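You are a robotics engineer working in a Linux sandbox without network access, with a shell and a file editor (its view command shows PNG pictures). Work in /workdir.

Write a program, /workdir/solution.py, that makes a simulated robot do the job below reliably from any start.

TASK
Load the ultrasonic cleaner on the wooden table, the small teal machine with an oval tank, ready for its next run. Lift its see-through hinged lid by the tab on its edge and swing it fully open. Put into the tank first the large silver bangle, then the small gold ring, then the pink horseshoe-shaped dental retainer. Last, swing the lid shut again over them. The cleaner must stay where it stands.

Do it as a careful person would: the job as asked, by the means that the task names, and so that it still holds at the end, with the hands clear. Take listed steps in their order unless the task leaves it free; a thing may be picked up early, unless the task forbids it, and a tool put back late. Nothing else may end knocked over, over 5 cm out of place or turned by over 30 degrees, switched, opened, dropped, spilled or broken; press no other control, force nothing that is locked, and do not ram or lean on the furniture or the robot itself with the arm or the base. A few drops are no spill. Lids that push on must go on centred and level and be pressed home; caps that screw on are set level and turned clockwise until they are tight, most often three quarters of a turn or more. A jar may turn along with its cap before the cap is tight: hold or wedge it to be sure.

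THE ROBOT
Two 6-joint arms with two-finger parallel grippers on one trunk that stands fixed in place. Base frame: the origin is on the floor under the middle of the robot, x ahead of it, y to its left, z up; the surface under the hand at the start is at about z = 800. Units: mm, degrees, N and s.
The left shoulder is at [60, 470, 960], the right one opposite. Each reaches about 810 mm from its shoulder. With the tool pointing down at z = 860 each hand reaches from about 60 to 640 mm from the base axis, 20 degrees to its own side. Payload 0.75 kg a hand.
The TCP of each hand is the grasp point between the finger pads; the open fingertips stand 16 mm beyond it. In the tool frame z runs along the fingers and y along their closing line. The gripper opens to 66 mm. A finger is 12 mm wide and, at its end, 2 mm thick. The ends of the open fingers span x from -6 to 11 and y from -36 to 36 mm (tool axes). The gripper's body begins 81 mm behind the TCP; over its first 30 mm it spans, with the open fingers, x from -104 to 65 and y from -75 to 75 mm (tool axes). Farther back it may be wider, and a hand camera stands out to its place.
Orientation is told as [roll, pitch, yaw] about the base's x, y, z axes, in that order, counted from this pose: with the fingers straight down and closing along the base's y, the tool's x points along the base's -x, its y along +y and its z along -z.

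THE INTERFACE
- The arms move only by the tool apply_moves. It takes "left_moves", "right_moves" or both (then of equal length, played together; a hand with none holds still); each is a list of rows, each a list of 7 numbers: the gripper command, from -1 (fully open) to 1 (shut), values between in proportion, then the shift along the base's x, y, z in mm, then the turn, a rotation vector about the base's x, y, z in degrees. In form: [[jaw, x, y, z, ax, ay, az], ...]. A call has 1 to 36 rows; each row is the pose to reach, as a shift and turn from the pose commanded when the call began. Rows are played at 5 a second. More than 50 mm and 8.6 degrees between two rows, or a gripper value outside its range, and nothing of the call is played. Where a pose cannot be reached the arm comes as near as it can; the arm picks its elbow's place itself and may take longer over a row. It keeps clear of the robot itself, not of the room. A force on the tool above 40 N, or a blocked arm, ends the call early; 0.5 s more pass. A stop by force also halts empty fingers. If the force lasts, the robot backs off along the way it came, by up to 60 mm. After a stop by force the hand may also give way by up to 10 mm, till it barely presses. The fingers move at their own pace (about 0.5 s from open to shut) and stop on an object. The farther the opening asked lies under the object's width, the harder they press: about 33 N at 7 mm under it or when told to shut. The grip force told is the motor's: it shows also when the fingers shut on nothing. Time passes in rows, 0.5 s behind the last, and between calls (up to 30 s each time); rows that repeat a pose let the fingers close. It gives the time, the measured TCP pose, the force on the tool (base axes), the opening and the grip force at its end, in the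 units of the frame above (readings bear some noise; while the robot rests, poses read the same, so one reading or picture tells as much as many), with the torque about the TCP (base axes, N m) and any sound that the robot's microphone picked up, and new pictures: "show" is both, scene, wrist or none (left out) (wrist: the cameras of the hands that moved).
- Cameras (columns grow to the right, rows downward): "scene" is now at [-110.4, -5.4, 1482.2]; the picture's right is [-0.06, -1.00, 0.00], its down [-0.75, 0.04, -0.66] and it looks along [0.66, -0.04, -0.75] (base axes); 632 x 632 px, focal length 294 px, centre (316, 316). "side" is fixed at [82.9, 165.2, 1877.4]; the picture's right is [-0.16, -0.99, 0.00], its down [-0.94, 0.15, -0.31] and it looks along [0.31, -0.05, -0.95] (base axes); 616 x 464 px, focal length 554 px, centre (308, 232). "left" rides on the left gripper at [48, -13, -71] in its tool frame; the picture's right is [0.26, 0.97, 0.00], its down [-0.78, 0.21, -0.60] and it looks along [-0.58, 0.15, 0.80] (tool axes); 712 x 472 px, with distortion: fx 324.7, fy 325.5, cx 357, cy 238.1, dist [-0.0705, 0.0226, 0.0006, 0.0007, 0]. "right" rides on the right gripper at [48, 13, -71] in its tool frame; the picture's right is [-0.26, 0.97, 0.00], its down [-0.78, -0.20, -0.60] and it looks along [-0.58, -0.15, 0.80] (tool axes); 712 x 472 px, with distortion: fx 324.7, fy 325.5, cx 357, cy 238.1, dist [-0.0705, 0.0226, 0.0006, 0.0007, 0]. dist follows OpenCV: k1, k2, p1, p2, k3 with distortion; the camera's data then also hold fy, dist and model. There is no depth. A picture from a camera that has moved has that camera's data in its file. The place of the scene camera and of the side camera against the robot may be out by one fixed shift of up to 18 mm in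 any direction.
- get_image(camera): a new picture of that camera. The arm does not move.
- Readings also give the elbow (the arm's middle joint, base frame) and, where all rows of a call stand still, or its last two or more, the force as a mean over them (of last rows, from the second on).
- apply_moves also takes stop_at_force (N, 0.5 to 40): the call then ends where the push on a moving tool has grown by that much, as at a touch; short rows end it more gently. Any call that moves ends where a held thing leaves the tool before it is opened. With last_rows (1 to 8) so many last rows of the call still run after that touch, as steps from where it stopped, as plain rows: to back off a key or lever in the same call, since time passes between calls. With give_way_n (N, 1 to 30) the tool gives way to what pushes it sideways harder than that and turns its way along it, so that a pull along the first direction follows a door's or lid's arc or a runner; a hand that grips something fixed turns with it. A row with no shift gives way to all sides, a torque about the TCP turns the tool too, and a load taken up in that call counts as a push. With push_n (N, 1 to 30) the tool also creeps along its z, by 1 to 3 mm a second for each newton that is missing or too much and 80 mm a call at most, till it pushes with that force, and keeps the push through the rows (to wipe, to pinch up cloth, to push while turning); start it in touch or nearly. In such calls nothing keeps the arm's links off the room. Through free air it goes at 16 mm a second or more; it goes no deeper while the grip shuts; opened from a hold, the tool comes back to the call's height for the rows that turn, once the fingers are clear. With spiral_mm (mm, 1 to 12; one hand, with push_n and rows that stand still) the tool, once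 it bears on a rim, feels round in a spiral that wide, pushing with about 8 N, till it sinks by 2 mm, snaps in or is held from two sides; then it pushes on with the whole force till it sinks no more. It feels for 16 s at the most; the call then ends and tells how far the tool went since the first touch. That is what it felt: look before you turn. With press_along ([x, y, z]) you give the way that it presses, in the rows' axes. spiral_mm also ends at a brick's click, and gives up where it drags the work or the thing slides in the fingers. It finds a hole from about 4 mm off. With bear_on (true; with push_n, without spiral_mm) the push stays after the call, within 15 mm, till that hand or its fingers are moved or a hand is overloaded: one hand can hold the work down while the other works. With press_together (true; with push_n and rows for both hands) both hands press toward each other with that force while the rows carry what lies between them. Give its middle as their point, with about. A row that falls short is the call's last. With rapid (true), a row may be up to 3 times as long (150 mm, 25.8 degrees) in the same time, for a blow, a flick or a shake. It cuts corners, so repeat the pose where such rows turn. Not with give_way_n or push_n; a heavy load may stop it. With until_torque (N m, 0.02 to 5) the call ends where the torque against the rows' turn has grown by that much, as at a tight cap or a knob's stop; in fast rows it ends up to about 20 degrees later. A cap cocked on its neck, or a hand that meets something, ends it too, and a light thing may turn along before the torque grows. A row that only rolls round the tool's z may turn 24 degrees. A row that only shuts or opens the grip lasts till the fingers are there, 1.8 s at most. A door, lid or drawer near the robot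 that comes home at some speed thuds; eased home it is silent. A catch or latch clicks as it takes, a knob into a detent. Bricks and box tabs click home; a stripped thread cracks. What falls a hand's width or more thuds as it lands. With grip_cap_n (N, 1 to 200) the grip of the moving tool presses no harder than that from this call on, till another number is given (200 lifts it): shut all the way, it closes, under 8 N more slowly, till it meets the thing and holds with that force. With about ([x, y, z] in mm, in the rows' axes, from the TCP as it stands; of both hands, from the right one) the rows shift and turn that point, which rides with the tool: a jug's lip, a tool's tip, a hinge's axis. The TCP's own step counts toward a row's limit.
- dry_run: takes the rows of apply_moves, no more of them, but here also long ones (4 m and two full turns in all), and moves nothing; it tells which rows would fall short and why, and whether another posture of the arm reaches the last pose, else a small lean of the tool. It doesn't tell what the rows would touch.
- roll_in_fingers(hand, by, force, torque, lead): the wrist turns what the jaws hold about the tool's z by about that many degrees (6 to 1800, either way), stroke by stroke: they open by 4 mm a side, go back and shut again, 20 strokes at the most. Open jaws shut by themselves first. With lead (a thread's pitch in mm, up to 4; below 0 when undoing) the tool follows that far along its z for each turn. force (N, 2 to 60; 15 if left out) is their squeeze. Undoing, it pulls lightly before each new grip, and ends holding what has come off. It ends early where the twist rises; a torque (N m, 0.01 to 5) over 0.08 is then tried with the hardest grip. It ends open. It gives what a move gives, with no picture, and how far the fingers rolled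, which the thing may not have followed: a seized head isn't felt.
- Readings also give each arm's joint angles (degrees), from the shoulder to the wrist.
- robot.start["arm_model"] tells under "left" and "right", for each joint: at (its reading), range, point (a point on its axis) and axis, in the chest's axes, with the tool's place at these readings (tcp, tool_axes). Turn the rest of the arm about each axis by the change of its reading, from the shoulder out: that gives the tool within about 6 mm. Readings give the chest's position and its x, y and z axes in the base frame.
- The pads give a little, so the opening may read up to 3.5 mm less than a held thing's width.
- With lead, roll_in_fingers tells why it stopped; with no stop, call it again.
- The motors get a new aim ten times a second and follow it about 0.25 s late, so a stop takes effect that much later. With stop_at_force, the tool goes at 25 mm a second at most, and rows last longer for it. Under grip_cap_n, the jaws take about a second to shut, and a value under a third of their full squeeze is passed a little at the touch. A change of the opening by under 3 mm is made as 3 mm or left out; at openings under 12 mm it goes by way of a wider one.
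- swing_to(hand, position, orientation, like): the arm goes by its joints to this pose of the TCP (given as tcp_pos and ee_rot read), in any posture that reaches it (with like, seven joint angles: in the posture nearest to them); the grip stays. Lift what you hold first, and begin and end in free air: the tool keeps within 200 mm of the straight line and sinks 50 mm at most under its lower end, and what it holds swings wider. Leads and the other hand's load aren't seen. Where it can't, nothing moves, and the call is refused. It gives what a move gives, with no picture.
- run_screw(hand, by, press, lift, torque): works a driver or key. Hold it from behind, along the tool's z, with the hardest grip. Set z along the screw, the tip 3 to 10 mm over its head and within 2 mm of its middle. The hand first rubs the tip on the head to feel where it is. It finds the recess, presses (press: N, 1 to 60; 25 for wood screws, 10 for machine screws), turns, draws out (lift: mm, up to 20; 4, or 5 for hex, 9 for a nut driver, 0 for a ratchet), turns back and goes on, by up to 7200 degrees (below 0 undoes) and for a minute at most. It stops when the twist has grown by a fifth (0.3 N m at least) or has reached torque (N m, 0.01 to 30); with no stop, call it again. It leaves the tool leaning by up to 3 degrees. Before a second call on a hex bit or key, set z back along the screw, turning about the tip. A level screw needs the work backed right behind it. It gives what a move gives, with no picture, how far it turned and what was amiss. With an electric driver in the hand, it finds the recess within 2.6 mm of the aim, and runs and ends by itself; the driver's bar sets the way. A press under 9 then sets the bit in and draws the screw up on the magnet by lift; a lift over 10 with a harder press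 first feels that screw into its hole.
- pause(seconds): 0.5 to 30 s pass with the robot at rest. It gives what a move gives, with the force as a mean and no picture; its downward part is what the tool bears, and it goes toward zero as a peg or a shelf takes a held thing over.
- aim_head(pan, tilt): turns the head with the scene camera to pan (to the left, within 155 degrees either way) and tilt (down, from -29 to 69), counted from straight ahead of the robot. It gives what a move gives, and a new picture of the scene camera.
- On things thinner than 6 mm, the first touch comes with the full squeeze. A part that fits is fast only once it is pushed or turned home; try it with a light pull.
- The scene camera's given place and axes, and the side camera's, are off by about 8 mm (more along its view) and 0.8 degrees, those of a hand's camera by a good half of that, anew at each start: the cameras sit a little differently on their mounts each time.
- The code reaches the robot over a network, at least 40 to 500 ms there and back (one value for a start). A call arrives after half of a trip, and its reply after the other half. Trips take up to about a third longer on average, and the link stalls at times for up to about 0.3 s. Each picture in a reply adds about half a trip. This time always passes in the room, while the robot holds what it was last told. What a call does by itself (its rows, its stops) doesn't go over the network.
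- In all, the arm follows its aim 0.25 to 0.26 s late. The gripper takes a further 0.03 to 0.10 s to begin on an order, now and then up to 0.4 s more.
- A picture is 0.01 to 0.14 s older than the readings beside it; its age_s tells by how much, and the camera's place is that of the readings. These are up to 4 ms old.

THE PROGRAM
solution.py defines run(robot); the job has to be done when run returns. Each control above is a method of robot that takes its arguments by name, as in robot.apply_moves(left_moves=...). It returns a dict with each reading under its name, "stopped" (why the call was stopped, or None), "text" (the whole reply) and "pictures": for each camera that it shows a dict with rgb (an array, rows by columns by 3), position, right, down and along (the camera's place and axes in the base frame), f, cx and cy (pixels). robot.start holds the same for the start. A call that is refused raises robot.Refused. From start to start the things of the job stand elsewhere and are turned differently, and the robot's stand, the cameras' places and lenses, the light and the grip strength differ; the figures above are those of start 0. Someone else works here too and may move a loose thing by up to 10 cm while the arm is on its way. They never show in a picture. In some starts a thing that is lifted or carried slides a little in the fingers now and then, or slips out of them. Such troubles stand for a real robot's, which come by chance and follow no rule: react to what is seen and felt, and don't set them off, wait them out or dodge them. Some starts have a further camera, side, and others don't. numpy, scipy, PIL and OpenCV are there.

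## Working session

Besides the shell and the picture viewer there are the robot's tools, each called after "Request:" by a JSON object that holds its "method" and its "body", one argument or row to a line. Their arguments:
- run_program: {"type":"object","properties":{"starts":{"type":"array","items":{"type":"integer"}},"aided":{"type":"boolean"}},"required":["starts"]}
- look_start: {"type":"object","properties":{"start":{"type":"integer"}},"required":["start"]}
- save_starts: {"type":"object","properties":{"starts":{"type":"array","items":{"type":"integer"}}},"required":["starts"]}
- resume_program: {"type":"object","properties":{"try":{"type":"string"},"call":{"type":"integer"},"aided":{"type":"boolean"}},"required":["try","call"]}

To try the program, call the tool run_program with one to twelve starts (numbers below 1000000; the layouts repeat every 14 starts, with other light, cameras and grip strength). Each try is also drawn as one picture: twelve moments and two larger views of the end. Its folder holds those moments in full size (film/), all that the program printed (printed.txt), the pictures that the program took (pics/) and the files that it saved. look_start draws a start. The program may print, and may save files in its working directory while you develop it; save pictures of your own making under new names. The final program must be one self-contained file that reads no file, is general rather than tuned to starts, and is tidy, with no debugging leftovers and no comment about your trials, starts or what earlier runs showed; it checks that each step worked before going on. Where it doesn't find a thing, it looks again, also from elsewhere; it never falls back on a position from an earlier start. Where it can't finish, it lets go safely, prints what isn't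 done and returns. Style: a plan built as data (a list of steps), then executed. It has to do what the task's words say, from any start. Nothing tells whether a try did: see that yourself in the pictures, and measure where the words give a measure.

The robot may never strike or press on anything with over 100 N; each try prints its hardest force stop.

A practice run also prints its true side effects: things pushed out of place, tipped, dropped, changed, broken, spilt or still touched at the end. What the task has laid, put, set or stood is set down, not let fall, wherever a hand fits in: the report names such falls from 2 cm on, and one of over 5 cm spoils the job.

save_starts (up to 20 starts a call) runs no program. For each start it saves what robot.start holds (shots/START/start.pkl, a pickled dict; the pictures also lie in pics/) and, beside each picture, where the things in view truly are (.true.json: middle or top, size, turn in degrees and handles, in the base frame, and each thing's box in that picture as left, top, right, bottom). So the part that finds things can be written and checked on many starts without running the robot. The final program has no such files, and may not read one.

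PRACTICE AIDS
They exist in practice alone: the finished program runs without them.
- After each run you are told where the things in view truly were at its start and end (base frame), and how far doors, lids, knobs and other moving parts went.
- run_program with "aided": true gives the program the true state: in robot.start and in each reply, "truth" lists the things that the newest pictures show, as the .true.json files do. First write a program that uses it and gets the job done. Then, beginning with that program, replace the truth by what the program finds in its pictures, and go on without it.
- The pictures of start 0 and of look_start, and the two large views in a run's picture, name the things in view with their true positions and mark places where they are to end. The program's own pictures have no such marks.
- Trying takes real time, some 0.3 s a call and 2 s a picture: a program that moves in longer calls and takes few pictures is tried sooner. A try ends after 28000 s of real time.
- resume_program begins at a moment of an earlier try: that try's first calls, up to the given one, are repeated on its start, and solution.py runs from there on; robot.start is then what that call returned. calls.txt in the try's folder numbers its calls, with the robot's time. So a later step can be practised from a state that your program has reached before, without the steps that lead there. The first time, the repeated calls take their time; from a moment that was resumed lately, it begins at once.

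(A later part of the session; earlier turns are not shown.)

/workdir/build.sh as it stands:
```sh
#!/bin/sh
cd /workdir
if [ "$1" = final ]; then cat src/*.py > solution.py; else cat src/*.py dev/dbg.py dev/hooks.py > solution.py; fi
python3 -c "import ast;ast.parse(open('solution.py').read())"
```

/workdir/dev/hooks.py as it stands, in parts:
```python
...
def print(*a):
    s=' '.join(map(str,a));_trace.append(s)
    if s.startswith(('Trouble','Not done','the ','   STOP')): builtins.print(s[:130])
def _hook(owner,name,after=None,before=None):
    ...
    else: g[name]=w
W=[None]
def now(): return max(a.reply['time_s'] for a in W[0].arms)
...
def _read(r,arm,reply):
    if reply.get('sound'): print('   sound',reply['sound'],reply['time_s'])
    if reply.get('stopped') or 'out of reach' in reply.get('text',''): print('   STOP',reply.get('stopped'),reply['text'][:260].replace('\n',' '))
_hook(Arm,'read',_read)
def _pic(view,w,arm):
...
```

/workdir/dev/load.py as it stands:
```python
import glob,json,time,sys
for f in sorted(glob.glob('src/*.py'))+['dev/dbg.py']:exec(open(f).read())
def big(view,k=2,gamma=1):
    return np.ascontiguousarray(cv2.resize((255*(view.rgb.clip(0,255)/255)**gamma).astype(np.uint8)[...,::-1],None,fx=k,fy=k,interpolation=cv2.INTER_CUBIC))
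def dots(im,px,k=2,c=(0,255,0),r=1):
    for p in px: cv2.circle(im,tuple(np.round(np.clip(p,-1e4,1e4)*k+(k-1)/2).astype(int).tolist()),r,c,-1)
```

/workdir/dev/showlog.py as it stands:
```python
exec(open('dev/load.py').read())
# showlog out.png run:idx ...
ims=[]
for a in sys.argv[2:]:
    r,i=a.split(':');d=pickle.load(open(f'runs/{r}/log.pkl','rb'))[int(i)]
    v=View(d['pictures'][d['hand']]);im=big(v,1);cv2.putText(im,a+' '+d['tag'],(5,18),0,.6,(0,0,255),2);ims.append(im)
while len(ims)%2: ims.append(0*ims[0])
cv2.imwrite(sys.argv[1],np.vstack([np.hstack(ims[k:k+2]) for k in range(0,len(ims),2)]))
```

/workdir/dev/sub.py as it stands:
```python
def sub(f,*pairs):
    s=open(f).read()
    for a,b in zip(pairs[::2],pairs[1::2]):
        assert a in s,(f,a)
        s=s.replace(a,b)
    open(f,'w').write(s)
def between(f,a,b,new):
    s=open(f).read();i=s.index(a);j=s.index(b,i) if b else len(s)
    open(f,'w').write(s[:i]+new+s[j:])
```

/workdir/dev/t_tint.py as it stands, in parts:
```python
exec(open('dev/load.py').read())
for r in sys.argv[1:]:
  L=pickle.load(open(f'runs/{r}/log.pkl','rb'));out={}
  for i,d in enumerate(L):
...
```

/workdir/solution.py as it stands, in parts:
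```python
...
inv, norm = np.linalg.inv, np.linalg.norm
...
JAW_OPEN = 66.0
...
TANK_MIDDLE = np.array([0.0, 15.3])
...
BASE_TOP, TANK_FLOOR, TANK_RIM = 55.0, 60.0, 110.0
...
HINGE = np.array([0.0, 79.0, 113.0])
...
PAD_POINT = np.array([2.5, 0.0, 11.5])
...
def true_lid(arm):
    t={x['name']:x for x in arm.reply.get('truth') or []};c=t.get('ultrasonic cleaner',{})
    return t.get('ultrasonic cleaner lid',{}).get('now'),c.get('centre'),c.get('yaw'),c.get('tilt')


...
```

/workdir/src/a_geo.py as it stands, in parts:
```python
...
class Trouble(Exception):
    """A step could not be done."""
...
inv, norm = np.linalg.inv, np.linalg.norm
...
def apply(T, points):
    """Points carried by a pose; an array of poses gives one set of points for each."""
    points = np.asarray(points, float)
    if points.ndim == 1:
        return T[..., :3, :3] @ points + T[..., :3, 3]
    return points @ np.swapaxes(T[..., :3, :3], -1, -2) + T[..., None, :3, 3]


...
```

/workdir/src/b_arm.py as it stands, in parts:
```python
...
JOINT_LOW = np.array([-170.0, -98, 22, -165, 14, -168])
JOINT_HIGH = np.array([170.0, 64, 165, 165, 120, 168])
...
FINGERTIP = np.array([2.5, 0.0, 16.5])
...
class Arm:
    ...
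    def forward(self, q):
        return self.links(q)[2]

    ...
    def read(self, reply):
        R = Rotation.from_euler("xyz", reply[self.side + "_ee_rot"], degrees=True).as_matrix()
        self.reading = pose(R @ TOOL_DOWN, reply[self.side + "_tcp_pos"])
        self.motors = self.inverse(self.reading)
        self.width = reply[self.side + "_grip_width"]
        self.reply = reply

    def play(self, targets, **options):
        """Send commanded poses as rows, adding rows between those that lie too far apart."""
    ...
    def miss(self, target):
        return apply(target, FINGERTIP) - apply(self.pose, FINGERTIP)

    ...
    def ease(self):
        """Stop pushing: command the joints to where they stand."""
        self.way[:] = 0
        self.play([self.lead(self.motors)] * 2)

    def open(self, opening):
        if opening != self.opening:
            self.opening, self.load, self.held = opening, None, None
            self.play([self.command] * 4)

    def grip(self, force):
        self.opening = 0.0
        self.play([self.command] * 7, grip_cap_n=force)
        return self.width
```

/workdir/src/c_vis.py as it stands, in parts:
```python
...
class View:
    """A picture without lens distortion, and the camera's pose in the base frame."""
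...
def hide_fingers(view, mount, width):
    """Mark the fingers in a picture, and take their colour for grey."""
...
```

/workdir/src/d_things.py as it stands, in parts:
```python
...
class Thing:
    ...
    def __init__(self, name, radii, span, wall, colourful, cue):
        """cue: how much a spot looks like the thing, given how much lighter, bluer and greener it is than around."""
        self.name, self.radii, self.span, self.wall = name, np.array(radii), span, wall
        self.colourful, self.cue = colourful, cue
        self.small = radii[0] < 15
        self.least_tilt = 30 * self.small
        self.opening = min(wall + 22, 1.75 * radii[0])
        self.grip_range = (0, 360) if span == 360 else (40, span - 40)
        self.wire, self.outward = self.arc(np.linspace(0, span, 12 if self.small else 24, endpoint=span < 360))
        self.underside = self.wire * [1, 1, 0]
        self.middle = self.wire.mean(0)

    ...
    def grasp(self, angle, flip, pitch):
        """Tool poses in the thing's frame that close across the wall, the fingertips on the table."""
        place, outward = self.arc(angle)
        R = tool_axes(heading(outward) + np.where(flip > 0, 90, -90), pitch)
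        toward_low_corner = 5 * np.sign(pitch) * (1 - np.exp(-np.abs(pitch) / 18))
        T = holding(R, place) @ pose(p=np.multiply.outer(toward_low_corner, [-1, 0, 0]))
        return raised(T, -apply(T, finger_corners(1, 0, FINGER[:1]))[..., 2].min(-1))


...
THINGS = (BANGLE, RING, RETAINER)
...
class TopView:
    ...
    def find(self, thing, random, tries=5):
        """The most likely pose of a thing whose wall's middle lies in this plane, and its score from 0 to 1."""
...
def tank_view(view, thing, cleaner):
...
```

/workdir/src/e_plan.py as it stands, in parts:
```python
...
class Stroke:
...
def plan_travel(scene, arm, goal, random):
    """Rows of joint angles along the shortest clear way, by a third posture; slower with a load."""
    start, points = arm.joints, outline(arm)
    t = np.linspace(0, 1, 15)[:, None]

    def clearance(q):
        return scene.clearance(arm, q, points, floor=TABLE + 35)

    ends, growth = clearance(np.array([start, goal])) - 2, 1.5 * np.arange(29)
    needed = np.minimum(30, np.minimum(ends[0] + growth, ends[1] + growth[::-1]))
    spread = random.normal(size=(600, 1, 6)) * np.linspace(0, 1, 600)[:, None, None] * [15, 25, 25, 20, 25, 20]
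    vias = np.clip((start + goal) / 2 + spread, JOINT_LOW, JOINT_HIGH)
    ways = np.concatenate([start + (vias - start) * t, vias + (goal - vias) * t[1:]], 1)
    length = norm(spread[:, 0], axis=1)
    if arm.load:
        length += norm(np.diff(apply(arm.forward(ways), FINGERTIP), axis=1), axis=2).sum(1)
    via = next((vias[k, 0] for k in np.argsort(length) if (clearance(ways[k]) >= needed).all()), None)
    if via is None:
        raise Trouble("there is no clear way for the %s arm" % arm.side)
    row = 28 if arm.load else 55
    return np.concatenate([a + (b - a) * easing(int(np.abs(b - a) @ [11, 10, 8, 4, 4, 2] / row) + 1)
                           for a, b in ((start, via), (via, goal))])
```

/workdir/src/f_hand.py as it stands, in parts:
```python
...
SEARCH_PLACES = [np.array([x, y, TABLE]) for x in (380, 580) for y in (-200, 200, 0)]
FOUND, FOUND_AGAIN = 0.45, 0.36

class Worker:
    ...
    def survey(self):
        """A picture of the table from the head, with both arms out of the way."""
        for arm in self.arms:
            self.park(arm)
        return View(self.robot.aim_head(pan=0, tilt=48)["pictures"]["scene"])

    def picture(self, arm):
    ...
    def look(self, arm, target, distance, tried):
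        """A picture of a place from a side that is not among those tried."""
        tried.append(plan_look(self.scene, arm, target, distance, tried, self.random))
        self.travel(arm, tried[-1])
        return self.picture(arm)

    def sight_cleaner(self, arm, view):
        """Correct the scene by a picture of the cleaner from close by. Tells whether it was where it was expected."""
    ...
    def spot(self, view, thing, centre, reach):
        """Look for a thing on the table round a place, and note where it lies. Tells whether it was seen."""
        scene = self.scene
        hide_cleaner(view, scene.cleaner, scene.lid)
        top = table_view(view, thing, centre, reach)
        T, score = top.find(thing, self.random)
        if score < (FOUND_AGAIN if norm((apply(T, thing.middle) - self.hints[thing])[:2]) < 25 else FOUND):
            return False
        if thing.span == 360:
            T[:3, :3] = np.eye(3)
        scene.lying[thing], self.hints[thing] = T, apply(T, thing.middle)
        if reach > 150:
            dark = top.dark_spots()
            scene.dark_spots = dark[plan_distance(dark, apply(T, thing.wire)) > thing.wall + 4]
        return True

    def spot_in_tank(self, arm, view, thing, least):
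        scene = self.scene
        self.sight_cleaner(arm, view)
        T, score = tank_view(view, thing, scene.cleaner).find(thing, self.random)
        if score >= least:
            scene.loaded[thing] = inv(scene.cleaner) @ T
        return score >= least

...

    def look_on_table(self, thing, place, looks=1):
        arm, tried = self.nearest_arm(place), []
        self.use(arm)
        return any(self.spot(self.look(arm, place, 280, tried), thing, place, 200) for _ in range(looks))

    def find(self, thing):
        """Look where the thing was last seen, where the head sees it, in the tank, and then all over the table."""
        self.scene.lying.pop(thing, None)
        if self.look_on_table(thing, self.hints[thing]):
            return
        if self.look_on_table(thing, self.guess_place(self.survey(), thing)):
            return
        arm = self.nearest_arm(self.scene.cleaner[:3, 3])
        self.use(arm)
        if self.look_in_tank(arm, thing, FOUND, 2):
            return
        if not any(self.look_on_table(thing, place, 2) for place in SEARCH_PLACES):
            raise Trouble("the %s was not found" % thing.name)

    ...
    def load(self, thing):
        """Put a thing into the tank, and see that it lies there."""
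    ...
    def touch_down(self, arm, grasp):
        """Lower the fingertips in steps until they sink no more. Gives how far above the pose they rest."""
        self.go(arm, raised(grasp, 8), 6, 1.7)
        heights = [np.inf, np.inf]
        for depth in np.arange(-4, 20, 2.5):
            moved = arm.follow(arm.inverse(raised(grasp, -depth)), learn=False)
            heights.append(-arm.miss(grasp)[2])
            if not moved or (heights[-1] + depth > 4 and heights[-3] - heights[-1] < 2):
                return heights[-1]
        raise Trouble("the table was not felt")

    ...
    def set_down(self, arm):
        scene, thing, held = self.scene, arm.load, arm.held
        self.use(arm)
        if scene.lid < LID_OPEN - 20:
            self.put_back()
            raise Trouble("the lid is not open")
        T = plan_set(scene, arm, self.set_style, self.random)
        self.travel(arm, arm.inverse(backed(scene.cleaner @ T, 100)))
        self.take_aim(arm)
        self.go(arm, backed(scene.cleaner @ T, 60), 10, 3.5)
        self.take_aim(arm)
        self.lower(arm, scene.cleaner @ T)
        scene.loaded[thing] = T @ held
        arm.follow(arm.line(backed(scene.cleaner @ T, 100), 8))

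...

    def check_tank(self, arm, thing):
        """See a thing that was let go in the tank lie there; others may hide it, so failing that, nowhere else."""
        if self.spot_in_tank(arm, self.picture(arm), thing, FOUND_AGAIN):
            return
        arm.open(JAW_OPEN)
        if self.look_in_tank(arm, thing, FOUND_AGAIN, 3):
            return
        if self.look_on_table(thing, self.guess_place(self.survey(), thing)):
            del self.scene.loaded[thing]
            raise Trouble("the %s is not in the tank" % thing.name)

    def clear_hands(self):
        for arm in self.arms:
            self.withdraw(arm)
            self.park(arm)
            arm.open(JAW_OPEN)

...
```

```bash
cd /workdir && cat > /tmp/ed.py <<'EOF'
exec(open('dev/sub.py').read())
sub('src/f_hand.py','''            if not moved or (heights[-1] + depth > 4 and heights[-3] - heights[-1] < 2):
                return heights[-1]
''','''            if not moved or (heights[-1] + depth > 3.5 and heights[-3] - heights[-1] < 2):
                arm.ease()
                return -arm.miss(grasp)[2]
''')
sub('src/d_things.py','''        toward_low_corner = 5 * np.sign(pitch) * (1 - np.exp(-np.abs(pitch) / 18))
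''','''        toward_low_corner = np.sign(pitch) * np.clip(0.18 * (np.abs(pitch) - 12), 0, 5)
''','self.least_tilt = 30 * self.small','self.least_tilt = 26 * self.small')
sub('src/b_arm.py','''        self.opening = 0.0
        self.play([self.command] * 7, grip_cap_n=force)
        return self.width''','''        self.opening = 0.0
        if not self.play([self.command] * 7, grip_cap_n=force):
            self.play([self.command] * 7)
        return self.width''')
between('src/e_plan.py','    ends, growth = clearance(','    row = 28 if','''    spread = random.normal(size=(600, 1, 6)) * np.linspace(0, 1, 600)[:, None, None] * [15, 25, 25, 20, 25, 20]
    vias = np.clip((start + goal) / 2 + spread, JOINT_LOW, JOINT_HIGH)
    ways = np.concatenate([start + (vias - start) * t, vias + (goal - vias) * t[1:]], 1)
    length = norm(spread[:, 0], axis=1)
    if arm.load:
        length += norm(np.diff(apply(arm.forward(ways), FINGERTIP), axis=1), axis=2).sum(1)
    ends, share = clearance(np.array([start, goal])) - 2, np.arange(29) / 20
    needs = [np.minimum(wanted, np.minimum(ends[0] + wanted * share, ends[1] + wanted * share[::-1]))
             for wanted in (30, 18, 10)]
    via = next((vias[k, 0] for need in needs for k in np.argsort(length) if (clearance(ways[k]) >= need).all()), None)
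    if via is None:
        raise Trouble("there is no clear way for the %s arm" % arm.side)
''')
EOF
python3 /tmp/ed.py; cat > dev/t_fp.py <<'EOF'
exec(open('dev/load.py').read())
rng=np.random.default_rng(0)
res={}
for f in sorted(glob.glob(sys.argv[1]+'/log.pkl')):
    for i,d in enumerate(pickle.load(open(f,'rb'))):
        if not d['truth'] or d['C'] is None or d['lid']<90: continue
        v=View(d['pictures'][d['hand']]);v.pose=d['tool']@d['mount'];hide_fingers(v,d['mount'],d['width'])
        t={x['name']:x for x in d['truth']}
        for th in THINGS:
            top=tank_view(v,th,d['C'])
            if top.valid.sum()<4000: break
            if d['held'] and d['held'][0]==th.name: continue
            x=t.get(th.name);inside=x is not None and 855<x['centre'][2]<885
            T,s=top.find(th,rng)
            err=norm(apply(T,th.middle)[:2]-x['centre'][:2]) if inside else -1
            res.setdefault((th.name,inside),[]).append((round(s,2),f[5:-8]+':%d'%i,int(err),int(top.valid.sum())))
for k,v in sorted(res.items()):
    v.sort(reverse=not k[1]);print(k,len(v),'median',np.median([a[0] for a in v]));print('   ',v[:14])
EOF
OMP_NUM_THREADS=1 timeout 550 python3 dev/t_fp.py 'runs/033_start*'
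```

```text
('dental retainer', False) 80 median 0.23
    [(np.float64(0.32), '033_start9:26', -1, 10078), (np.float64(0.29), '033_start9:27', -1, 9071), (np.float64(0.29), '033_start2:24', -1, 9146), (np.float64(0.26), '033_start2:18', -1, 10222), (np.float64(0.26), '033_start2:17', -1, 11501), (np.float64(0.26), '033_start12:7', -1, 12819), (np.float64(0.26), '033_start12:13', -1, 11968), (np.float64(0.26), '033_start12:12', -1, 13498), (np.float64(0.25), '033_start9:5', -1, 12833), (np.float64(0.25), '033_start9:28', -1, 9703), (np.float64(0.25), '033_start9:15', -1, 12540), (np.float64(0.25), '033_start9:14', -1, 10975), (np.float64(0.25), '033_start9:13', -1, 12717), (np.float64(0.25), '033_start8:8', -1, 12280)]
('dental retainer', True) 12 median 0.525
    [(np.float64(0.27), '033_start9:38', 42, 10855), (np.float64(0.28), '033_start10:35', 11, 11252), (np.float64(0.31), '033_start10:34', 36, 10760), (np.float64(0.32), '033_start11:34', 10, 9962), (np.float64(0.32), '033_start11:35', 7, 10487), (np.float64(0.45), '033_start9:39', 14, 11257), (np.float64(0.6), '033_start10:33', 10, 10725), (np.float64(0.68), '033_start2:33', 5, 13533), (np.float64(0.71), '033_start11:33', 5, 8602), (np.float64(0.71), '033_start12:28', 1, 11990), (np.float64(0.72), '033_start13:29', 1, 13388), (np.float64(0.72), '033_start9:37', 2, 13606)]
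('gold ring', False) 68 median 0.28
    [(np.float64(0.34), '033_start11:24', -1, 13898), (np.float64(0.34), '033_start11:22', -1, 12920), (np.float64(0.33), '033_start10:11', -1, 12716), (np.float64(0.32), '033_start9:6', -1, 13093), (np.float64(0.32), '033_start13:6', -1, 13305), (np.float64(0.32), '033_start11:8', -1, 11448), (np.float64(0.32), '033_start11:35', -1, 10288), (np.float64(0.31), '033_start9:8', -1, 13097), (np.float64(0.31), '033_start9:5', -1, 12765), (np.float64(0.31), '033_start9:21', -1, 13092), (np.float64(0.31), '033_start9:20', -1, 12756), (np.float64(0.31), '033_start9:14', -1, 11094), (np.float64(0.31), '033_start9:13', -1, 12809), (np.float64(0.31), '033_start8:8', -1, 12157)]
('gold ring', True) 26 median 0.83
    [(np.float64(0.13), '033_start9:39', 0, 11077), (np.float64(0.25), '033_start13:27', 3, 13382), (np.float64(0.27), '033_start10:35', 97, 11094), (np.float64(0.28), '033_start10:34', 11, 10538), (np.float64(0.58), '033_start13:28', 1, 11648), (np.float64(0.6), '033_start10:31', 6, 10382), (np.float64(0.61), '033_start10:33', 8, 10681), (np.float64(0.63), '033_start9:38', 1, 10659), (np.float64(0.72), '033_start10:32', 6, 10766), (np.float64(0.73), '033_start13:29', 1, 13484), (np.float64(0.77), '033_start9:28', 2, 9576), (np.float64(0.81), '033_start9:36', 3, 11981), (np.float64(0.82), '033_start2:32', 3, 12542), (np.float64(0.84), '033_start10:26', 8, 8702)]
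('silver bangle', False) 39 median 0.15
    [(np.float64(0.3), '033_start9:5', -1, 12795), (np.float64(0.3), '033_start13:5', -1, 12781), (np.float64(0.29), '033_start8:71', -1, 12417), (np.float64(0.29), '033_start8:7', -1, 12829), (np.float64(0.29), '033_start2:6', -1, 10772), (np.float64(0.29), '033_start11:7', -1, 13064), (np.float64(0.28), '033_start8:35', -1, 12404), (np.float64(0.28), '033_start8:25', -1, 12479), (np.float64(0.28), '033_start8:17', -1, 12361), (np.float64(0.27), '033_start8:8', -1, 12218), (np.float64(0.26), '033_start13:7', -1, 11390), (np.float64(0.25), '033_start8:43', -1, 12203), (np.float64(0.2), '033_start2:5', -1, 12447), (np.float64(0.16), '033_start12:7', -1, 12785)]
('silver bangle', True) 55 median 0.48
    [(np.float64(0.09), '033_start10:35', 73, 11176), (np.float64(0.18), '033_start9:39', 79, 11170), (np.float64(0.23), '033_start11:34', 6, 9829), (np.float64(0.23), '033_start9:38', 13, 10771), (np.float64(0.26), '033_start10:34', 92, 10649), (np.float64(0.29), '033_start11:35', 5, 10391), (np.float64(0.33), '033_start11:33', 5, 8603), (np.float64(0.34), '033_start10:32', 11, 10750), (np.float64(0.34), '033_start11:32', 5, 7844), (np.float64(0.35), '033_start11:31', 5, 8596), (np.float64(0.37), '033_start10:25', 7, 6413), (np.float64(0.37), '033_start13:28', 2, 11580), (np.float64(0.38), '033_start10:31', 7, 10406), (np.float64(0.38), '033_start10:33', 9, 10704)]
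```

```bash
cd /workdir && cat > /tmp/ed.py <<'EOF'
exec(open('dev/sub.py').read())
f='src/f_hand.py'
sub(f,'FOUND, FOUND_AGAIN = 0.45, 0.36','FOUND, FOUND_IN_TANK, FOUND_AGAIN = 0.45, 0.4, 0.36',
'if self.look_in_tank(arm, thing, FOUND, 2):','if self.look_in_tank(arm, thing, 2):',
'''        scene.loaded[thing] = T @ held
''','',
'scene, thing, held = self.scene, arm.load, arm.held','scene = self.scene')
between(f,'    def spot_in_tank(','    def look_on_table(','''    def spot_in_tank(self, arm, view, thing):
        scene = self.scene
        self.sight_cleaner(arm, view)
        T, score = tank_view(view, thing, scene.cleaner).find(thing, self.random)
        if score >= FOUND_IN_TANK:
            scene.loaded[thing] = inv(scene.cleaner) @ T
        return thing in scene.loaded

    def look_in_tank(self, arm, thing, looks):
        target, tried = apply(self.scene.cleaner, np.r_[TANK_MIDDLE, TANK_FLOOR]), []
        return any(self.spot_in_tank(arm, self.look(arm, target, 240, tried), thing) for _ in range(looks))

''')
between(f,'    def check_tank(','    def clear_hands(','''    def check_tank(self, arm, thing):
        if not self.spot_in_tank(arm, self.picture(arm), thing):
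            arm.open(JAW_OPEN)
            if not self.look_in_tank(arm, thing, 4):
                raise Trouble("the %s is not seen in the tank" % thing.name)

''')
EOF
python3 /tmp/ed.py && ./build.sh && grep -n "FOUND" solution.py | head -20
```

```text
1172:FOUND, FOUND_IN_TANK, FOUND_AGAIN = 0.45, 0.4, 0.36
1291:        if score < (FOUND_AGAIN if norm((apply(T, thing.middle) - self.hints[thing])[:2]) < 25 else FOUND):
1305:        if score >= FOUND_IN_TANK:
```

Request:
{"method": "run_program", "body": {
  "starts": [8,25,16,18,21,14],
  "aided": true
}}

```text
start 8: the program ran to its end; ended at 387 s after 171 calls; force stops 0; side effects: none; picture: runs/036_start8/film.png
truly, at the start (base frame, mm): ultrasonic cleaner lid middle [473.0, 20.0, 914.0], turned to -0.0 degrees (shut 0.0, open 100.0); silver bangle middle [493.0, -149.0, 803.0], turned -139.0 degrees; ultrasonic cleaner middle [486.0, 19.0, 855.0], turned 88.0 degrees; gold ring middle [584.0, -231.0, 802.0], turned 45.0 degrees; dental retainer middle [367.0, 203.0, 805.0], turned -9.0 degrees; ultrasonic cleaner cord middle [367.0, 50.0, 824.0]; ultrasonic cleaner plug middle [389.0, 132.0, 821.0], turned 0.0 degrees; ultrasonic start button middle [553.0, 62.0, 859.0], slid to -0.0 (shut 0.0, open 4.0)
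truly, at the end (base frame, mm): ultrasonic cleaner lid middle [466.0, 16.0, 914.0], turned to -0.0 degrees (shut 0.0, open 100.0); silver bangle middle [473.0, -11.0, 863.0], turned 127.0 degrees; ultrasonic cleaner middle [479.0, 17.0, 855.0], turned 91.0 degrees; gold ring middle [469.0, -14.0, 862.0], turned 78.0 degrees; dental retainer middle [466.0, 55.0, 865.0], turned -167.0 degrees
truly, parts that move: ultrasonic cleaner lid turns from 0 (shut) to 100 (open) degrees: -0 at the start, -0 to 100 on the way, -0 at the end; ultrasonic start button slides from 0 (shut) to 4 (open) mm: -0 at the start, -0 to -0 on the way, -0 at the end

start 25: the program ran to its end; ended at 439 s after 174 calls; force stops 1, the hardest at 40 N; side effects: none; picture: runs/036_start25/film.png
truly, at the start (base frame, mm): ultrasonic cleaner lid middle [456.0, 55.0, 914.0], turned to -0.0 degrees (shut 0.0, open 100.0); silver bangle middle [381.0, -204.0, 803.0], turned -177.0 degrees; ultrasonic cleaner middle [468.0, 50.0, 855.0], turned 67.0 degrees; gold ring middle [456.0, -184.0, 802.0], turned 84.0 degrees; dental retainer middle [500.0, 223.0, 805.0], turned 72.0 degrees; ultrasonic cleaner cord middle [368.0, 111.0, 822.0]; ultrasonic cleaner plug middle [392.0, 189.0, 821.0], turned 0.0 degrees; ultrasonic start button middle [545.0, 66.0, 859.0], slid to -0.0 (shut 0.0, open 4.0)
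truly, at the end (base frame, mm): ultrasonic cleaner lid middle [453.0, 55.0, 914.0], turned to 0.1 degrees (shut 0.0, open 100.0); silver bangle middle [440.0, 38.0, 863.0], turned 150.0 degrees; ultrasonic cleaner middle [465.0, 50.0, 855.0], turned 68.0 degrees; gold ring middle [441.0, 32.0, 862.0], turned 47.0 degrees; dental retainer middle [473.0, 63.0, 869.0], turned -106.0 degrees
truly, parts that move: ultrasonic cleaner lid turns from 0 (shut) to 100 (open) degrees: -0 at the start, -0 to 100 on the way, 0.1 at the end; ultrasonic start button slides from 0 (shut) to 4 (open) mm: -0 at the start, -0 to -0 on the way, -0 at the end
   STOP stopped in row 3 (left hand): the force on the tool passed its limit at 40 N (the readings are from after the stop); the c
Trouble: the left arm was stopped on its way

start 16: the program ran to its end; ended at 363 s after 179 calls; force stops 0; side effects: none; picture: runs/036_start16/film.png
truly, at the start (base frame, mm): ultrasonic cleaner lid middle [467.0, 48.0, 914.0], turned to -0.0 degrees (shut 0.0, open 100.0); silver bangle middle [328.0, -210.0, 803.0], turned -174.0 degrees; ultrasonic cleaner middle [454.0, 47.0, 855.0], turned -85.0 degrees; gold ring middle [492.0, -87.0, 802.0], turned -147.0 degrees; dental retainer middle [487.0, 220.0, 805.0], turned -54.0 degrees; ultrasonic start button middle [394.0, -4.0, 859.0], slid to -0.0 (shut 0.0, open 4.0)
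truly, at the end (base frame, mm): ultrasonic cleaner lid middle [489.0, 47.0, 914.0], turned to -0.0 degrees (shut 0.0, open 100.0); silver bangle middle [499.0, 18.0, 863.0], turned -45.0 degrees; ultrasonic cleaner middle [476.0, 46.0, 855.0], turned -85.0 degrees; gold ring middle [500.0, 12.0, 862.0], turned 160.0 degrees; dental retainer middle [487.0, 77.0, 865.0], turned 30.0 degrees
truly, parts that move: ultrasonic cleaner lid turns from 0 (shut) to 100 (open) degrees: -0 at the start, -0 to 95.9 on the way, -0 at the end; ultrasonic start button slides from 0 (shut) to 4 (open) mm: -0 at the start, -0 to -0 on the way, -0 at the end
Trouble: the cleaner did not look as expected

start 18: the program ran to its end; ended at 309 s after 151 calls; force stops 0; side effects: none; picture: runs/036_start18/film.png
truly, at the start (base frame, mm): ultrasonic cleaner lid middle [358.0, 85.0, 914.0], turned to -0.0 degrees (shut 0.0, open 100.0); silver bangle middle [333.0, -158.0, 803.0], turned -134.0 degrees; ultrasonic cleaner middle [369.0, 79.0, 855.0], turned 63.0 degrees; gold ring middle [548.0, -36.0, 802.0], turned -82.0 degrees; dental retainer middle [405.0, 299.0, 805.0], turned -29.0 degrees; ultrasonic cleaner plug middle [298.0, 222.0, 821.0], turned 0.0 degrees; ultrasonic cleaner cord middle [275.0, 145.0, 822.0]; ultrasonic start button middle [448.0, 90.0, 859.0], slid to -0.0 (shut 0.0, open 4.0)
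truly, at the end (base frame, mm): ultrasonic cleaner lid middle [356.0, 87.0, 914.0], turned to 0.0 degrees (shut 0.0, open 100.0); silver bangle middle [337.0, 63.0, 863.0], turned -126.0 degrees; ultrasonic cleaner middle [368.0, 81.0, 855.0], turned 62.0 degrees; gold ring middle [336.0, 54.0, 862.0], turned -130.0 degrees; dental retainer middle [375.0, 101.0, 865.0], turned -45.0 degrees; ultrasonic cleaner plug middle [298.0, 222.0, 821.0], turned 0.0 degrees
truly, parts that move: ultrasonic cleaner lid turns from 0 (shut) to 100 (open) degrees: -0 at the start, -0 to 99.5 on the way, 0 at the end; ultrasonic start button slides from 0 (shut) to 4 (open) mm: -0 at the start, -0 to -0 on the way, -0 at the end

start 21: the program ran to its end; ended at 396 s after 161 calls; force stops 0; side effects: none; picture: runs/036_start21/film.png
truly, at the start (base frame, mm): ultrasonic cleaner lid middle [463.0, 47.0, 914.0], turned to -0.0 degrees (shut 0.0, open 100.0); silver bangle middle [462.0, -159.0, 803.0], turned 78.0 degrees; ultrasonic cleaner middle [455.0, 57.0, 855.0], turned -141.0 degrees; gold ring middle [616.0, -234.0, 802.0], turned -66.0 degrees; dental retainer middle [522.0, 263.0, 805.0], turned -81.0 degrees; ultrasonic start button middle [379.0, 79.0, 859.0], slid to -0.0 (shut 0.0, open 4.0)
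truly, at the end (base frame, mm): ultrasonic cleaner lid middle [463.0, 46.0, 914.0], turned to -0.0 degrees (shut 0.0, open 100.0); silver bangle middle [444.0, 32.0, 863.0], turned -25.0 degrees; ultrasonic cleaner middle [455.0, 56.0, 855.0], turned -141.0 degrees; gold ring middle [438.0, 25.0, 862.0], turned -83.0 degrees; dental retainer middle [505.0, 61.0, 865.0], turned -140.0 degrees
truly, parts that move: ultrasonic cleaner lid turns from 0 (shut) to 100 (open) degrees: -0 at the start, -0 to 99.6 on the way, -0 at the end; ultrasonic start button slides from 0 (shut) to 4 (open) mm: -0 at the start, -0 to -0 on the way, -0 at the end

start 14: the program ran to its end; ended at 386 s after 159 calls; force stops 0; side effects: none; picture: runs/036_start14/film.png
truly, at the start (base frame, mm): ultrasonic cleaner lid middle [425.0, -16.0, 915.0], turned to -0.0 degrees (shut 0.0, open 100.0); silver bangle middle [385.0, -262.0, 803.0], turned 166.0 degrees; ultrasonic cleaner middle [417.0, -25.0, 856.0], turned -42.0 degrees; gold ring middle [564.0, -267.0, 802.0], turned 71.0 degrees; dental retainer middle [491.0, 175.0, 805.0], turned 33.0 degrees; ultrasonic start button middle [407.0, -103.0, 859.0], slid to -0.0 (shut 0.0, open 4.0)
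truly, at the end (base frame, mm): ultrasonic cleaner lid middle [425.0, -18.0, 915.0], turned to -0.0 degrees (shut 0.0, open 100.0); silver bangle middle [451.0, -29.0, 864.0], turned -152.0 degrees; ultrasonic cleaner middle [417.0, -27.0, 856.0], turned -43.0 degrees; gold ring middle [446.0, -30.0, 863.0], turned 55.0 degrees; dental retainer middle [399.0, 8.0, 866.0], turned -173.0 degrees
truly, parts that move: ultrasonic cleaner lid turns from 0 (shut) to 100 (open) degrees: -0 at the start, -0 to 99.9 on the way, -0 at the end; ultrasonic start button slides from 0 (shut) to 4 (open) mm: -0 at the start, -0 to -0 on the way, -0 at the end
```

```bash
cd /workdir && head -24 runs/036_start16/trace.txt | cut -c1-220; echo ...; sed -n '25,200p' runs/036_start16/trace.txt | grep -v "find " | cut -c1-200
```

```text
  mount 0.99 [-2.5 -1.2  5.7]
  #0 search left share 0.93 n 354 clear 111 lid -0.1 [453.6  36.2 802.7] [ -1.1  -1.7 -84.8] (-0.0, [454.0, 47.0, 855.0], -85.0, 0)
  #1 near left share 0.94 n 378 clear 111 lid -0.1 [-0.3  0.2 -0.1] [-0.1 -0.1 -0. ] (-0.0, [454.0, 47.0, 855.0], -85.0, 0)
  #2 near left share 0.93 n 361 clear 111 lid -0.1 [-0.9 -2.4 -1.2] [-0.3  0.  -0.3] (-0.0, [454.0, 47.0, 855.0], -85.0, 0)
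  inspected: lid 0.0 +- 0.0 [451.7  46.  800. ] -84.2
  #2 find silver bangle reach 340 score 0.81 at [ 330.1 -209.2  800. ] yaw 0 ('err', array([2.1, 0.8]))
  #2 find gold ring reach 340 score 0.71 at [496.2 -89.7 800. ] yaw 0 ('err', array([ 4.2, -2.7]))
  #2 find dental retainer reach 340 score 0.51 at [481.6 206.1 800. ] yaw -47 ('err', array([ 6.7, -5.1]))
Done: find the cleaner
t=32 stroke left 0->100 [65.1 61.2  0.   0. ] cost 31
  #3 near left share 0.65 n 239 clear 010 lid -0.3 [-3.6 -1.1  0. ] [ 0.2 -0.  -0.9] (-0.0, [454.0, 47.0, 855.0], -85.0, 0)
  #4 near left share 0.49 n 197 clear 010 lid -0.3 [-1.8  1.1  0.5] [0.6 0.3 1.2] (-0.0, [454.0, 47.0, 855.0], -85.0, 0)
  #5 near left share 0.92 n 367 clear 111 lid 0.0 [ 2.7  2.  -0.3] [ 0.1 -0.5  0.2] (-0.0, [454.0, 47.0, 855.0], -85.0, 0)
  inspected: lid 0.0 +- 0.0 [453.   49.7 801.4] -84.8
Trouble: the cleaner did not look as expected
  #6 near left share 0.92 n 376 clear 111 lid -0.2 [0.2 0.2 0.3] [-0.2 -0.   0.1] (-0.0, [454.0, 47.0, 855.0], -85.0, 0)
  inspected: lid 0.0 +- 0.0 [452.9  49.6 801.4] -84.7
t=57 stroke left 0->100 [58.6 59.9  0.1  0. ] cost 30
  #7 near left share 0.72 n 262 clear 110 lid -1.2 [-2.4  3.5 -0.6] [-1.4  0.5  0.7] (-0.0, [454.0, 47.0, 855.0], -85.0, 0)
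  #8 near left share 0.65 n 241 clear 110 lid -0.3 [0.4 0.1 0.1] [-1.3  0.2 -0. ] (-0.0, [454.0, 47.0, 855.0], -85.0, 0)
  grip 31.7 [-3.9, 9.1, 2.5] 19.2
  pinched [-1.6  1.6  0.7]
  carried to 100.0 width 31.7 pinch [  1.7 -52.1 113.8] miss [-0.9 -0.5 -1.8]
  #9 near left share 0.80 n 302 clear 111 lid 98.7 [ 4.1 20.1 -3.3] [ 1.3 -0.1  1. ] (95.9, [478.0, 47.0, 855.0], -84.0, 0)
...
  inspected: lid 98.6 +- 0.7 [474.9  45.8 799.1] -83.3
Done: swing the lid fully open
  mount 0.98 [0.  4.2 1.4]
  #10 near right share 0.88 n 301 clear 111 lid 96.9 [0.  6.2 0. ] [-0.7  0.2 -0.3] (95.9, [478.0, 47.0, 855.0], -84.0, 0)
  #11 near right share 0.92 n 320 clear 110 lid 98.3 [ 1.8  1.3 -0.8] [ 0.4 -0.1 -0.1] (95.9, [478.0, 47.0, 855.0], -84.0, 0)
  #11 ANYHOW right share 0.92 n 320 clear 110 lid 98.3 [ 1.8  1.3 -0.8] [ 0.4 -0.1 -0.1] (95.9, [478.0, 47.0, 855.0], -84.0, 0)
  inspected: lid 98.0 +- 0.4 [475.5  46.9 798.7] -83.2
t=126 pick silver bangle right tilt 21 cost 11 + 54 dark 111
  touched 2.8 [ 0.  -0.4  2.9] heights [2.9 2.9 2.8] fz [ 4.5  8.  17.5] f [ 3.9  6.  17.5]
  touched 2.9 [ 0.6 -0.6  2.8] heights [2.9 2.9 2.9] fz [ 6.  10.6 15.9] f [ 4.3  3.6 15.9]
  grip 6.1 [-0.1, 0.1, -0.1] 27.3
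t=161 set [32.9 21.3 71.5] width 6.1
  #17 near right share 0.83 n 134 clear 100 lid 98.0 [-0.9  1.2  1.4] [-1.6 -0.4 -0.5] (95.9, [478.0, 47.0, 855.0], -84.0, 0)
  #18 near right share 0.72 n 137 clear 100 lid 97.8 [-0.   0.5  0.8] [-1.3 -0.3 -0. ] (95.9, [478.0, 47.0, 855.0], -84.0, 0)
  release width 6.0
  lowered [ 0.9 -0.4 -0.1]
  #19 near right share 0.83 n 176 clear 110 lid 97.0 [-0.4  0.  -0.1] [-0.8 -0.4 -0.2] (95.9, [478.0, 47.0, 855.0], -84.0, 0)
Done: put the silver bangle into the tank
t=188 pick gold ring right tilt 26 cost 23 + 42 dark 132
  touched -0.8 [-0.5 -0.4 -0.6] heights [ 4.1  1.1 -0.4 -0.8 -0.9] fz [ 5.   4.9  5.1  9.1 11.6] f [-2.3 -3.6 11.6]
  grip 4.1 [4.2, 3.9, -0.2] 20.2
t=213 set [35.8 23.1 65. ] width 4.1
  #24 near right share 0.84 n 141 clear 100 lid 97.5 [-0.4 -0.4  0.7] [-0.2 -0.3 -0.2] (95.9, [478.0, 47.0, 855.0], -84.0, 0)
  #25 near right share 0.73 n 135 clear 100 lid 97.5 [ 0.4 -0.2  0.4] [-0.2  0.1  0.1] (95.9, [478.0, 47.0, 855.0], -84.0, 0)
  release width 3.8
  lowered [-0.1 -0.3  2. ]
  #26 near right share 0.84 n 160 clear 100 lid 97.5 [-0.1  0.3 -0.1] [-0.2 -0.5 -0.3] (95.9, [478.0, 47.0, 855.0], -84.0, 0)
Done: put the gold ring into the tank
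t=248 pick dental retainer left tilt 11 cost 12 + 22 dark 167
  touched 1.2 [-0.4  0.6  1.2] heights [6.  3.7 1.1 1.1 1. ] fz [ 4.6  5.3  9.4 10.9 14. ] f [-9.3  6.5 14. ]
  grip 10.1 [-1.0, 0.5, -0.5] 18.4
t=278 set [-30.9  15.2  67.6] width 10.1
  #31 near left share 0.78 n 135 clear 100 lid 97.5 [-1.8 -1.9 -0.3] [-0.7 -0.7  0.1] (95.9, [478.0, 47.0, 855.0], -84.0, 0)
  #32 near left share 0.92 n 83 clear 000 lid 97.3 [ 0.5 -0.1  0.8] [-0.1  0.   0.1] (95.9, [478.0, 47.0, 855.0], -84.0, 0)
  release width 10.0
  lowered [-1.  -0.2 -2.6]
  #33 near left share 0.84 n 155 clear 100 lid 97.3 [-0.7  0.1 -0.8] [-0.6 -0.3  0.2] (95.9, [478.0, 47.0, 855.0], -84.0, 0)
Done: put the dental retainer into the tank
t=308 stroke left 97->0 [64.3 62.  -0.  -0.5] cost 33
  #34 near left share 0.84 n 303 clear 111 lid 98.3 [1.5 0.8 0.2] [ 1.4 -0.1 -0.5] (95.9, [478.0, 47.0, 855.0], -84.0, 0)
  #35 near left share 0.81 n 296 clear 111 lid 98.6 [ 0.4 -0.3 -0.8] [ 1.4 -0.1 -0.1] (95.9, [478.0, 47.0, 855.0], -84.0, 0)
  grip 31.6 [6.5, -7.7, 0.4] 20.3
  pinched [-0.4  0.2  1.6]
  carried to 0.3 width 31.6 pinch [  0.2 -51.9 115.1] miss [-0.7 -0.9 -0. ]
  #36 near left share 0.92 n 368 clear 111 lid -0.1 [ 0.8 -0.5  0.4] [-0.2  0.3 -0.7] (-0.0, [476.0, 46.0, 855.0], -85.0, 0)
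  inspected: lid 0.1 +- 0.5 [478.9  51.3 799.1] -83.8
Done: swing the lid shut
Done: take the hands clear
t=363
```

```bash
cd /workdir && grep -n -B14 -A28 STOP runs/036_start25/trace.txt | cut -c1-220
```

```text
61-  #24 find dental retainer reach 130 score 0.74 at [521.7 214.7 800. ] yaw 69 ('err', array([ 7.4, -3.7]))
62-  #25 find dental retainer reach 60 score 0.54 at [519.5 213.7 800. ] yaw 64 ('err', array([ 5.2, -4.6]))
63-  touched -1.0 [-1.  -1.1 -0.8] heights [ 3.7 -0.8 -0.9 -1.  -0.9] fz [ 3.   4.2  4.  10.4 11.9] f [-4.5  1.4 11.9]
64-  #26 find dental retainer reach 60 score 0.51 at [518.2 212.6 800. ] yaw 58 ('err', array([ 3.9, -5.7]))
65-  grip 9.6 [-8.6, 4.2, 0.5] 20.0
66-t=321 set [13.5 -0.9 71.2] width 9.6
67-  #27 near left share 0.69 n 182 clear 110 lid 99.8 [ 4.1 -0.1 -0.9] [0.7 0.9 1.1] (100.0, [464.0, 50.0, 855.0], 68.0, 0)
68-  #28 near left share 0.81 n 174 clear 110 lid 98.5 [-0.3  0.7  1.3] [-0.3  0.  -0.4] (100.0, [464.0, 50.0, 855.0], 68.0, 0)
69-  release width 9.6
70-  lowered [-0.1 -0.2  1.7]
71-  #29 near left share 0.70 n 199 clear 110 lid 99.9 [-0.1 -0.5 -1. ] [-0.3  0.1  0.1] (100.0, [464.0, 50.0, 855.0], 68.0, 0)
72-  #29 find dental retainer reach 95 score 0.60 at [459.3  63.2 858.7] yaw -113 ('err', array([ 1.8, -3.7]))
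73-Done: put the dental retainer into the tank
74-t=348 stroke left 100->0 [-55.7 -25.    1.    1.2] cost 39
75:   STOP stopped in row 3 (left hand): the force on the tool passed its limit at 40 N (the readings are from after the stop); the commanded pose is now the measured one time_s: 353.1 left_tcp_pos: [468.2, 79.5, 1001.4]
76-Trouble: the left arm was stopped on its way
77-  #30 near left share 0.59 n 207 clear 110 lid 101.1 [-3.6  0.4  0.4] [-0.4  0.5  0.3] (100.0, [464.0, 50.0, 855.0], 68.0, 0)
78-  #30 ANYHOW left share 0.59 n 207 clear 110 lid 101.1 [-3.6  0.4  0.4] [-0.4  0.5  0.3] (100.0, [464.0, 50.0, 855.0], 68.0, 0)
79-  #31 near left share 0.69 n 280 clear 110 lid 100.8 [ 1.4 -0.4  0.3] [-0.5 -0.3  0.1] (100.0, [464.0, 50.0, 855.0], 68.0, 0)
80-  #31 ANYHOW left share 0.69 n 280 clear 110 lid 100.8 [ 1.4 -0.4  0.3] [-0.5 -0.3  0.1] (100.0, [464.0, 50.0, 855.0], 68.0, 0)
81-  inspected: lid 100.0 +- 0.2 [467.9  44.8 798.5] 67.0
82-t=375 stroke left 100->0 [-79.2 -25.    0.2   0. ] cost 42
83-  #32 near left share 0.84 n 284 clear 010 lid 96.8 [-3.3 -0.6  5.5] [-2.7 -0.1 -0.3] (100.0, [464.0, 50.0, 855.0], 68.0, 0)
84-  #33 near left share 0.75 n 271 clear 010 lid 96.9 [0.6 1.2 0.3] [-1.8 -0.   0.1] (100.0, [464.0, 50.0, 855.0], 68.0, 0)
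85-  grip 31.7 [3.4, -0.8, -1.6] 19.2
86-  pinched [-0.4  0.2 -1.9]
87-  carried to 0.0 width 31.5 pinch [  0.  -57.8 113.7] miss [-1.5 -1.4  0.8]
88-  #34 near left share 0.81 n 287 clear 111 lid -0.3 [ 0.8 -1.5 -1.2] [ 0.6  0.1 -0.3] (0.1, [465.0, 50.0, 855.0], 68.0, 0)
89-  inspected: lid 0.0 +- 0.5 [470.6  43.1 798.8] 66.7
90-Done: swing the lid shut
91-Done: take the hands clear
92-t=439
```

```bash
cd /workdir && cat > /tmp/ed.py <<'EOF'
exec(open('dev/sub.py').read())
sub('dev/hooks.py',"print('   STOP',reply.get('stopped'),reply['text'][:260].replace('\\n',' '))","print('   STOP',reply.get('stopped'),reply['text'][:700].replace('\\n',' '));print('   path',_path[0],'\\n   now',arm.joints)",
"W=[None]","W=[None];_path=[None]\n_hook(Arm,'follow',before=lambda a,p,**k:_path.__setitem__(0,np.vstack([a.joints,p])))")
open('dev/hooks.py','a').write('''_carry=[None]
_hook(Worker,'carry_tab',lambda r,w,s:_carry.__setitem__(0,None),lambda w,s:_carry.__setitem__(0,s))
def _step(r,arm,path,**k):
    s=_carry[0]
    if s is None: return
    sc=W[0].scene;C=sc.cleaner
    p=apply(inv(C)@arm.pose,PAD_POINT)-HINGE;g=apply(inv(C)@arm.forward(path[-1]),PAD_POINT)-HINGE
    f=C[:3,:3].T@arm.reply[arm.side+'_wrist_force']
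    print('    step el %.1f (goal %.1f) radial %.1f x %.1f'%(np.degrees(np.arctan2(p[2],-p[1])),np.degrees(np.arctan2(g[2],-g[1])),norm(p[1:])-norm(g[1:]),p[0]-g[0]),'f',f,true_lid(arm) if arm.reply.get('truth') else '')
_hook(Arm,'follow',_step)
''')
EOF
python3 /tmp/ed.py; ./build.sh; echo "PLAN=PLAN[:2]" >> solution.py; python3 dev/showlog.py v/a.png 036_start16:3 036_start16:4 036_start16:7 036_start16:8 036_start25:29 036_start25:32
```

```text
(no output)
```

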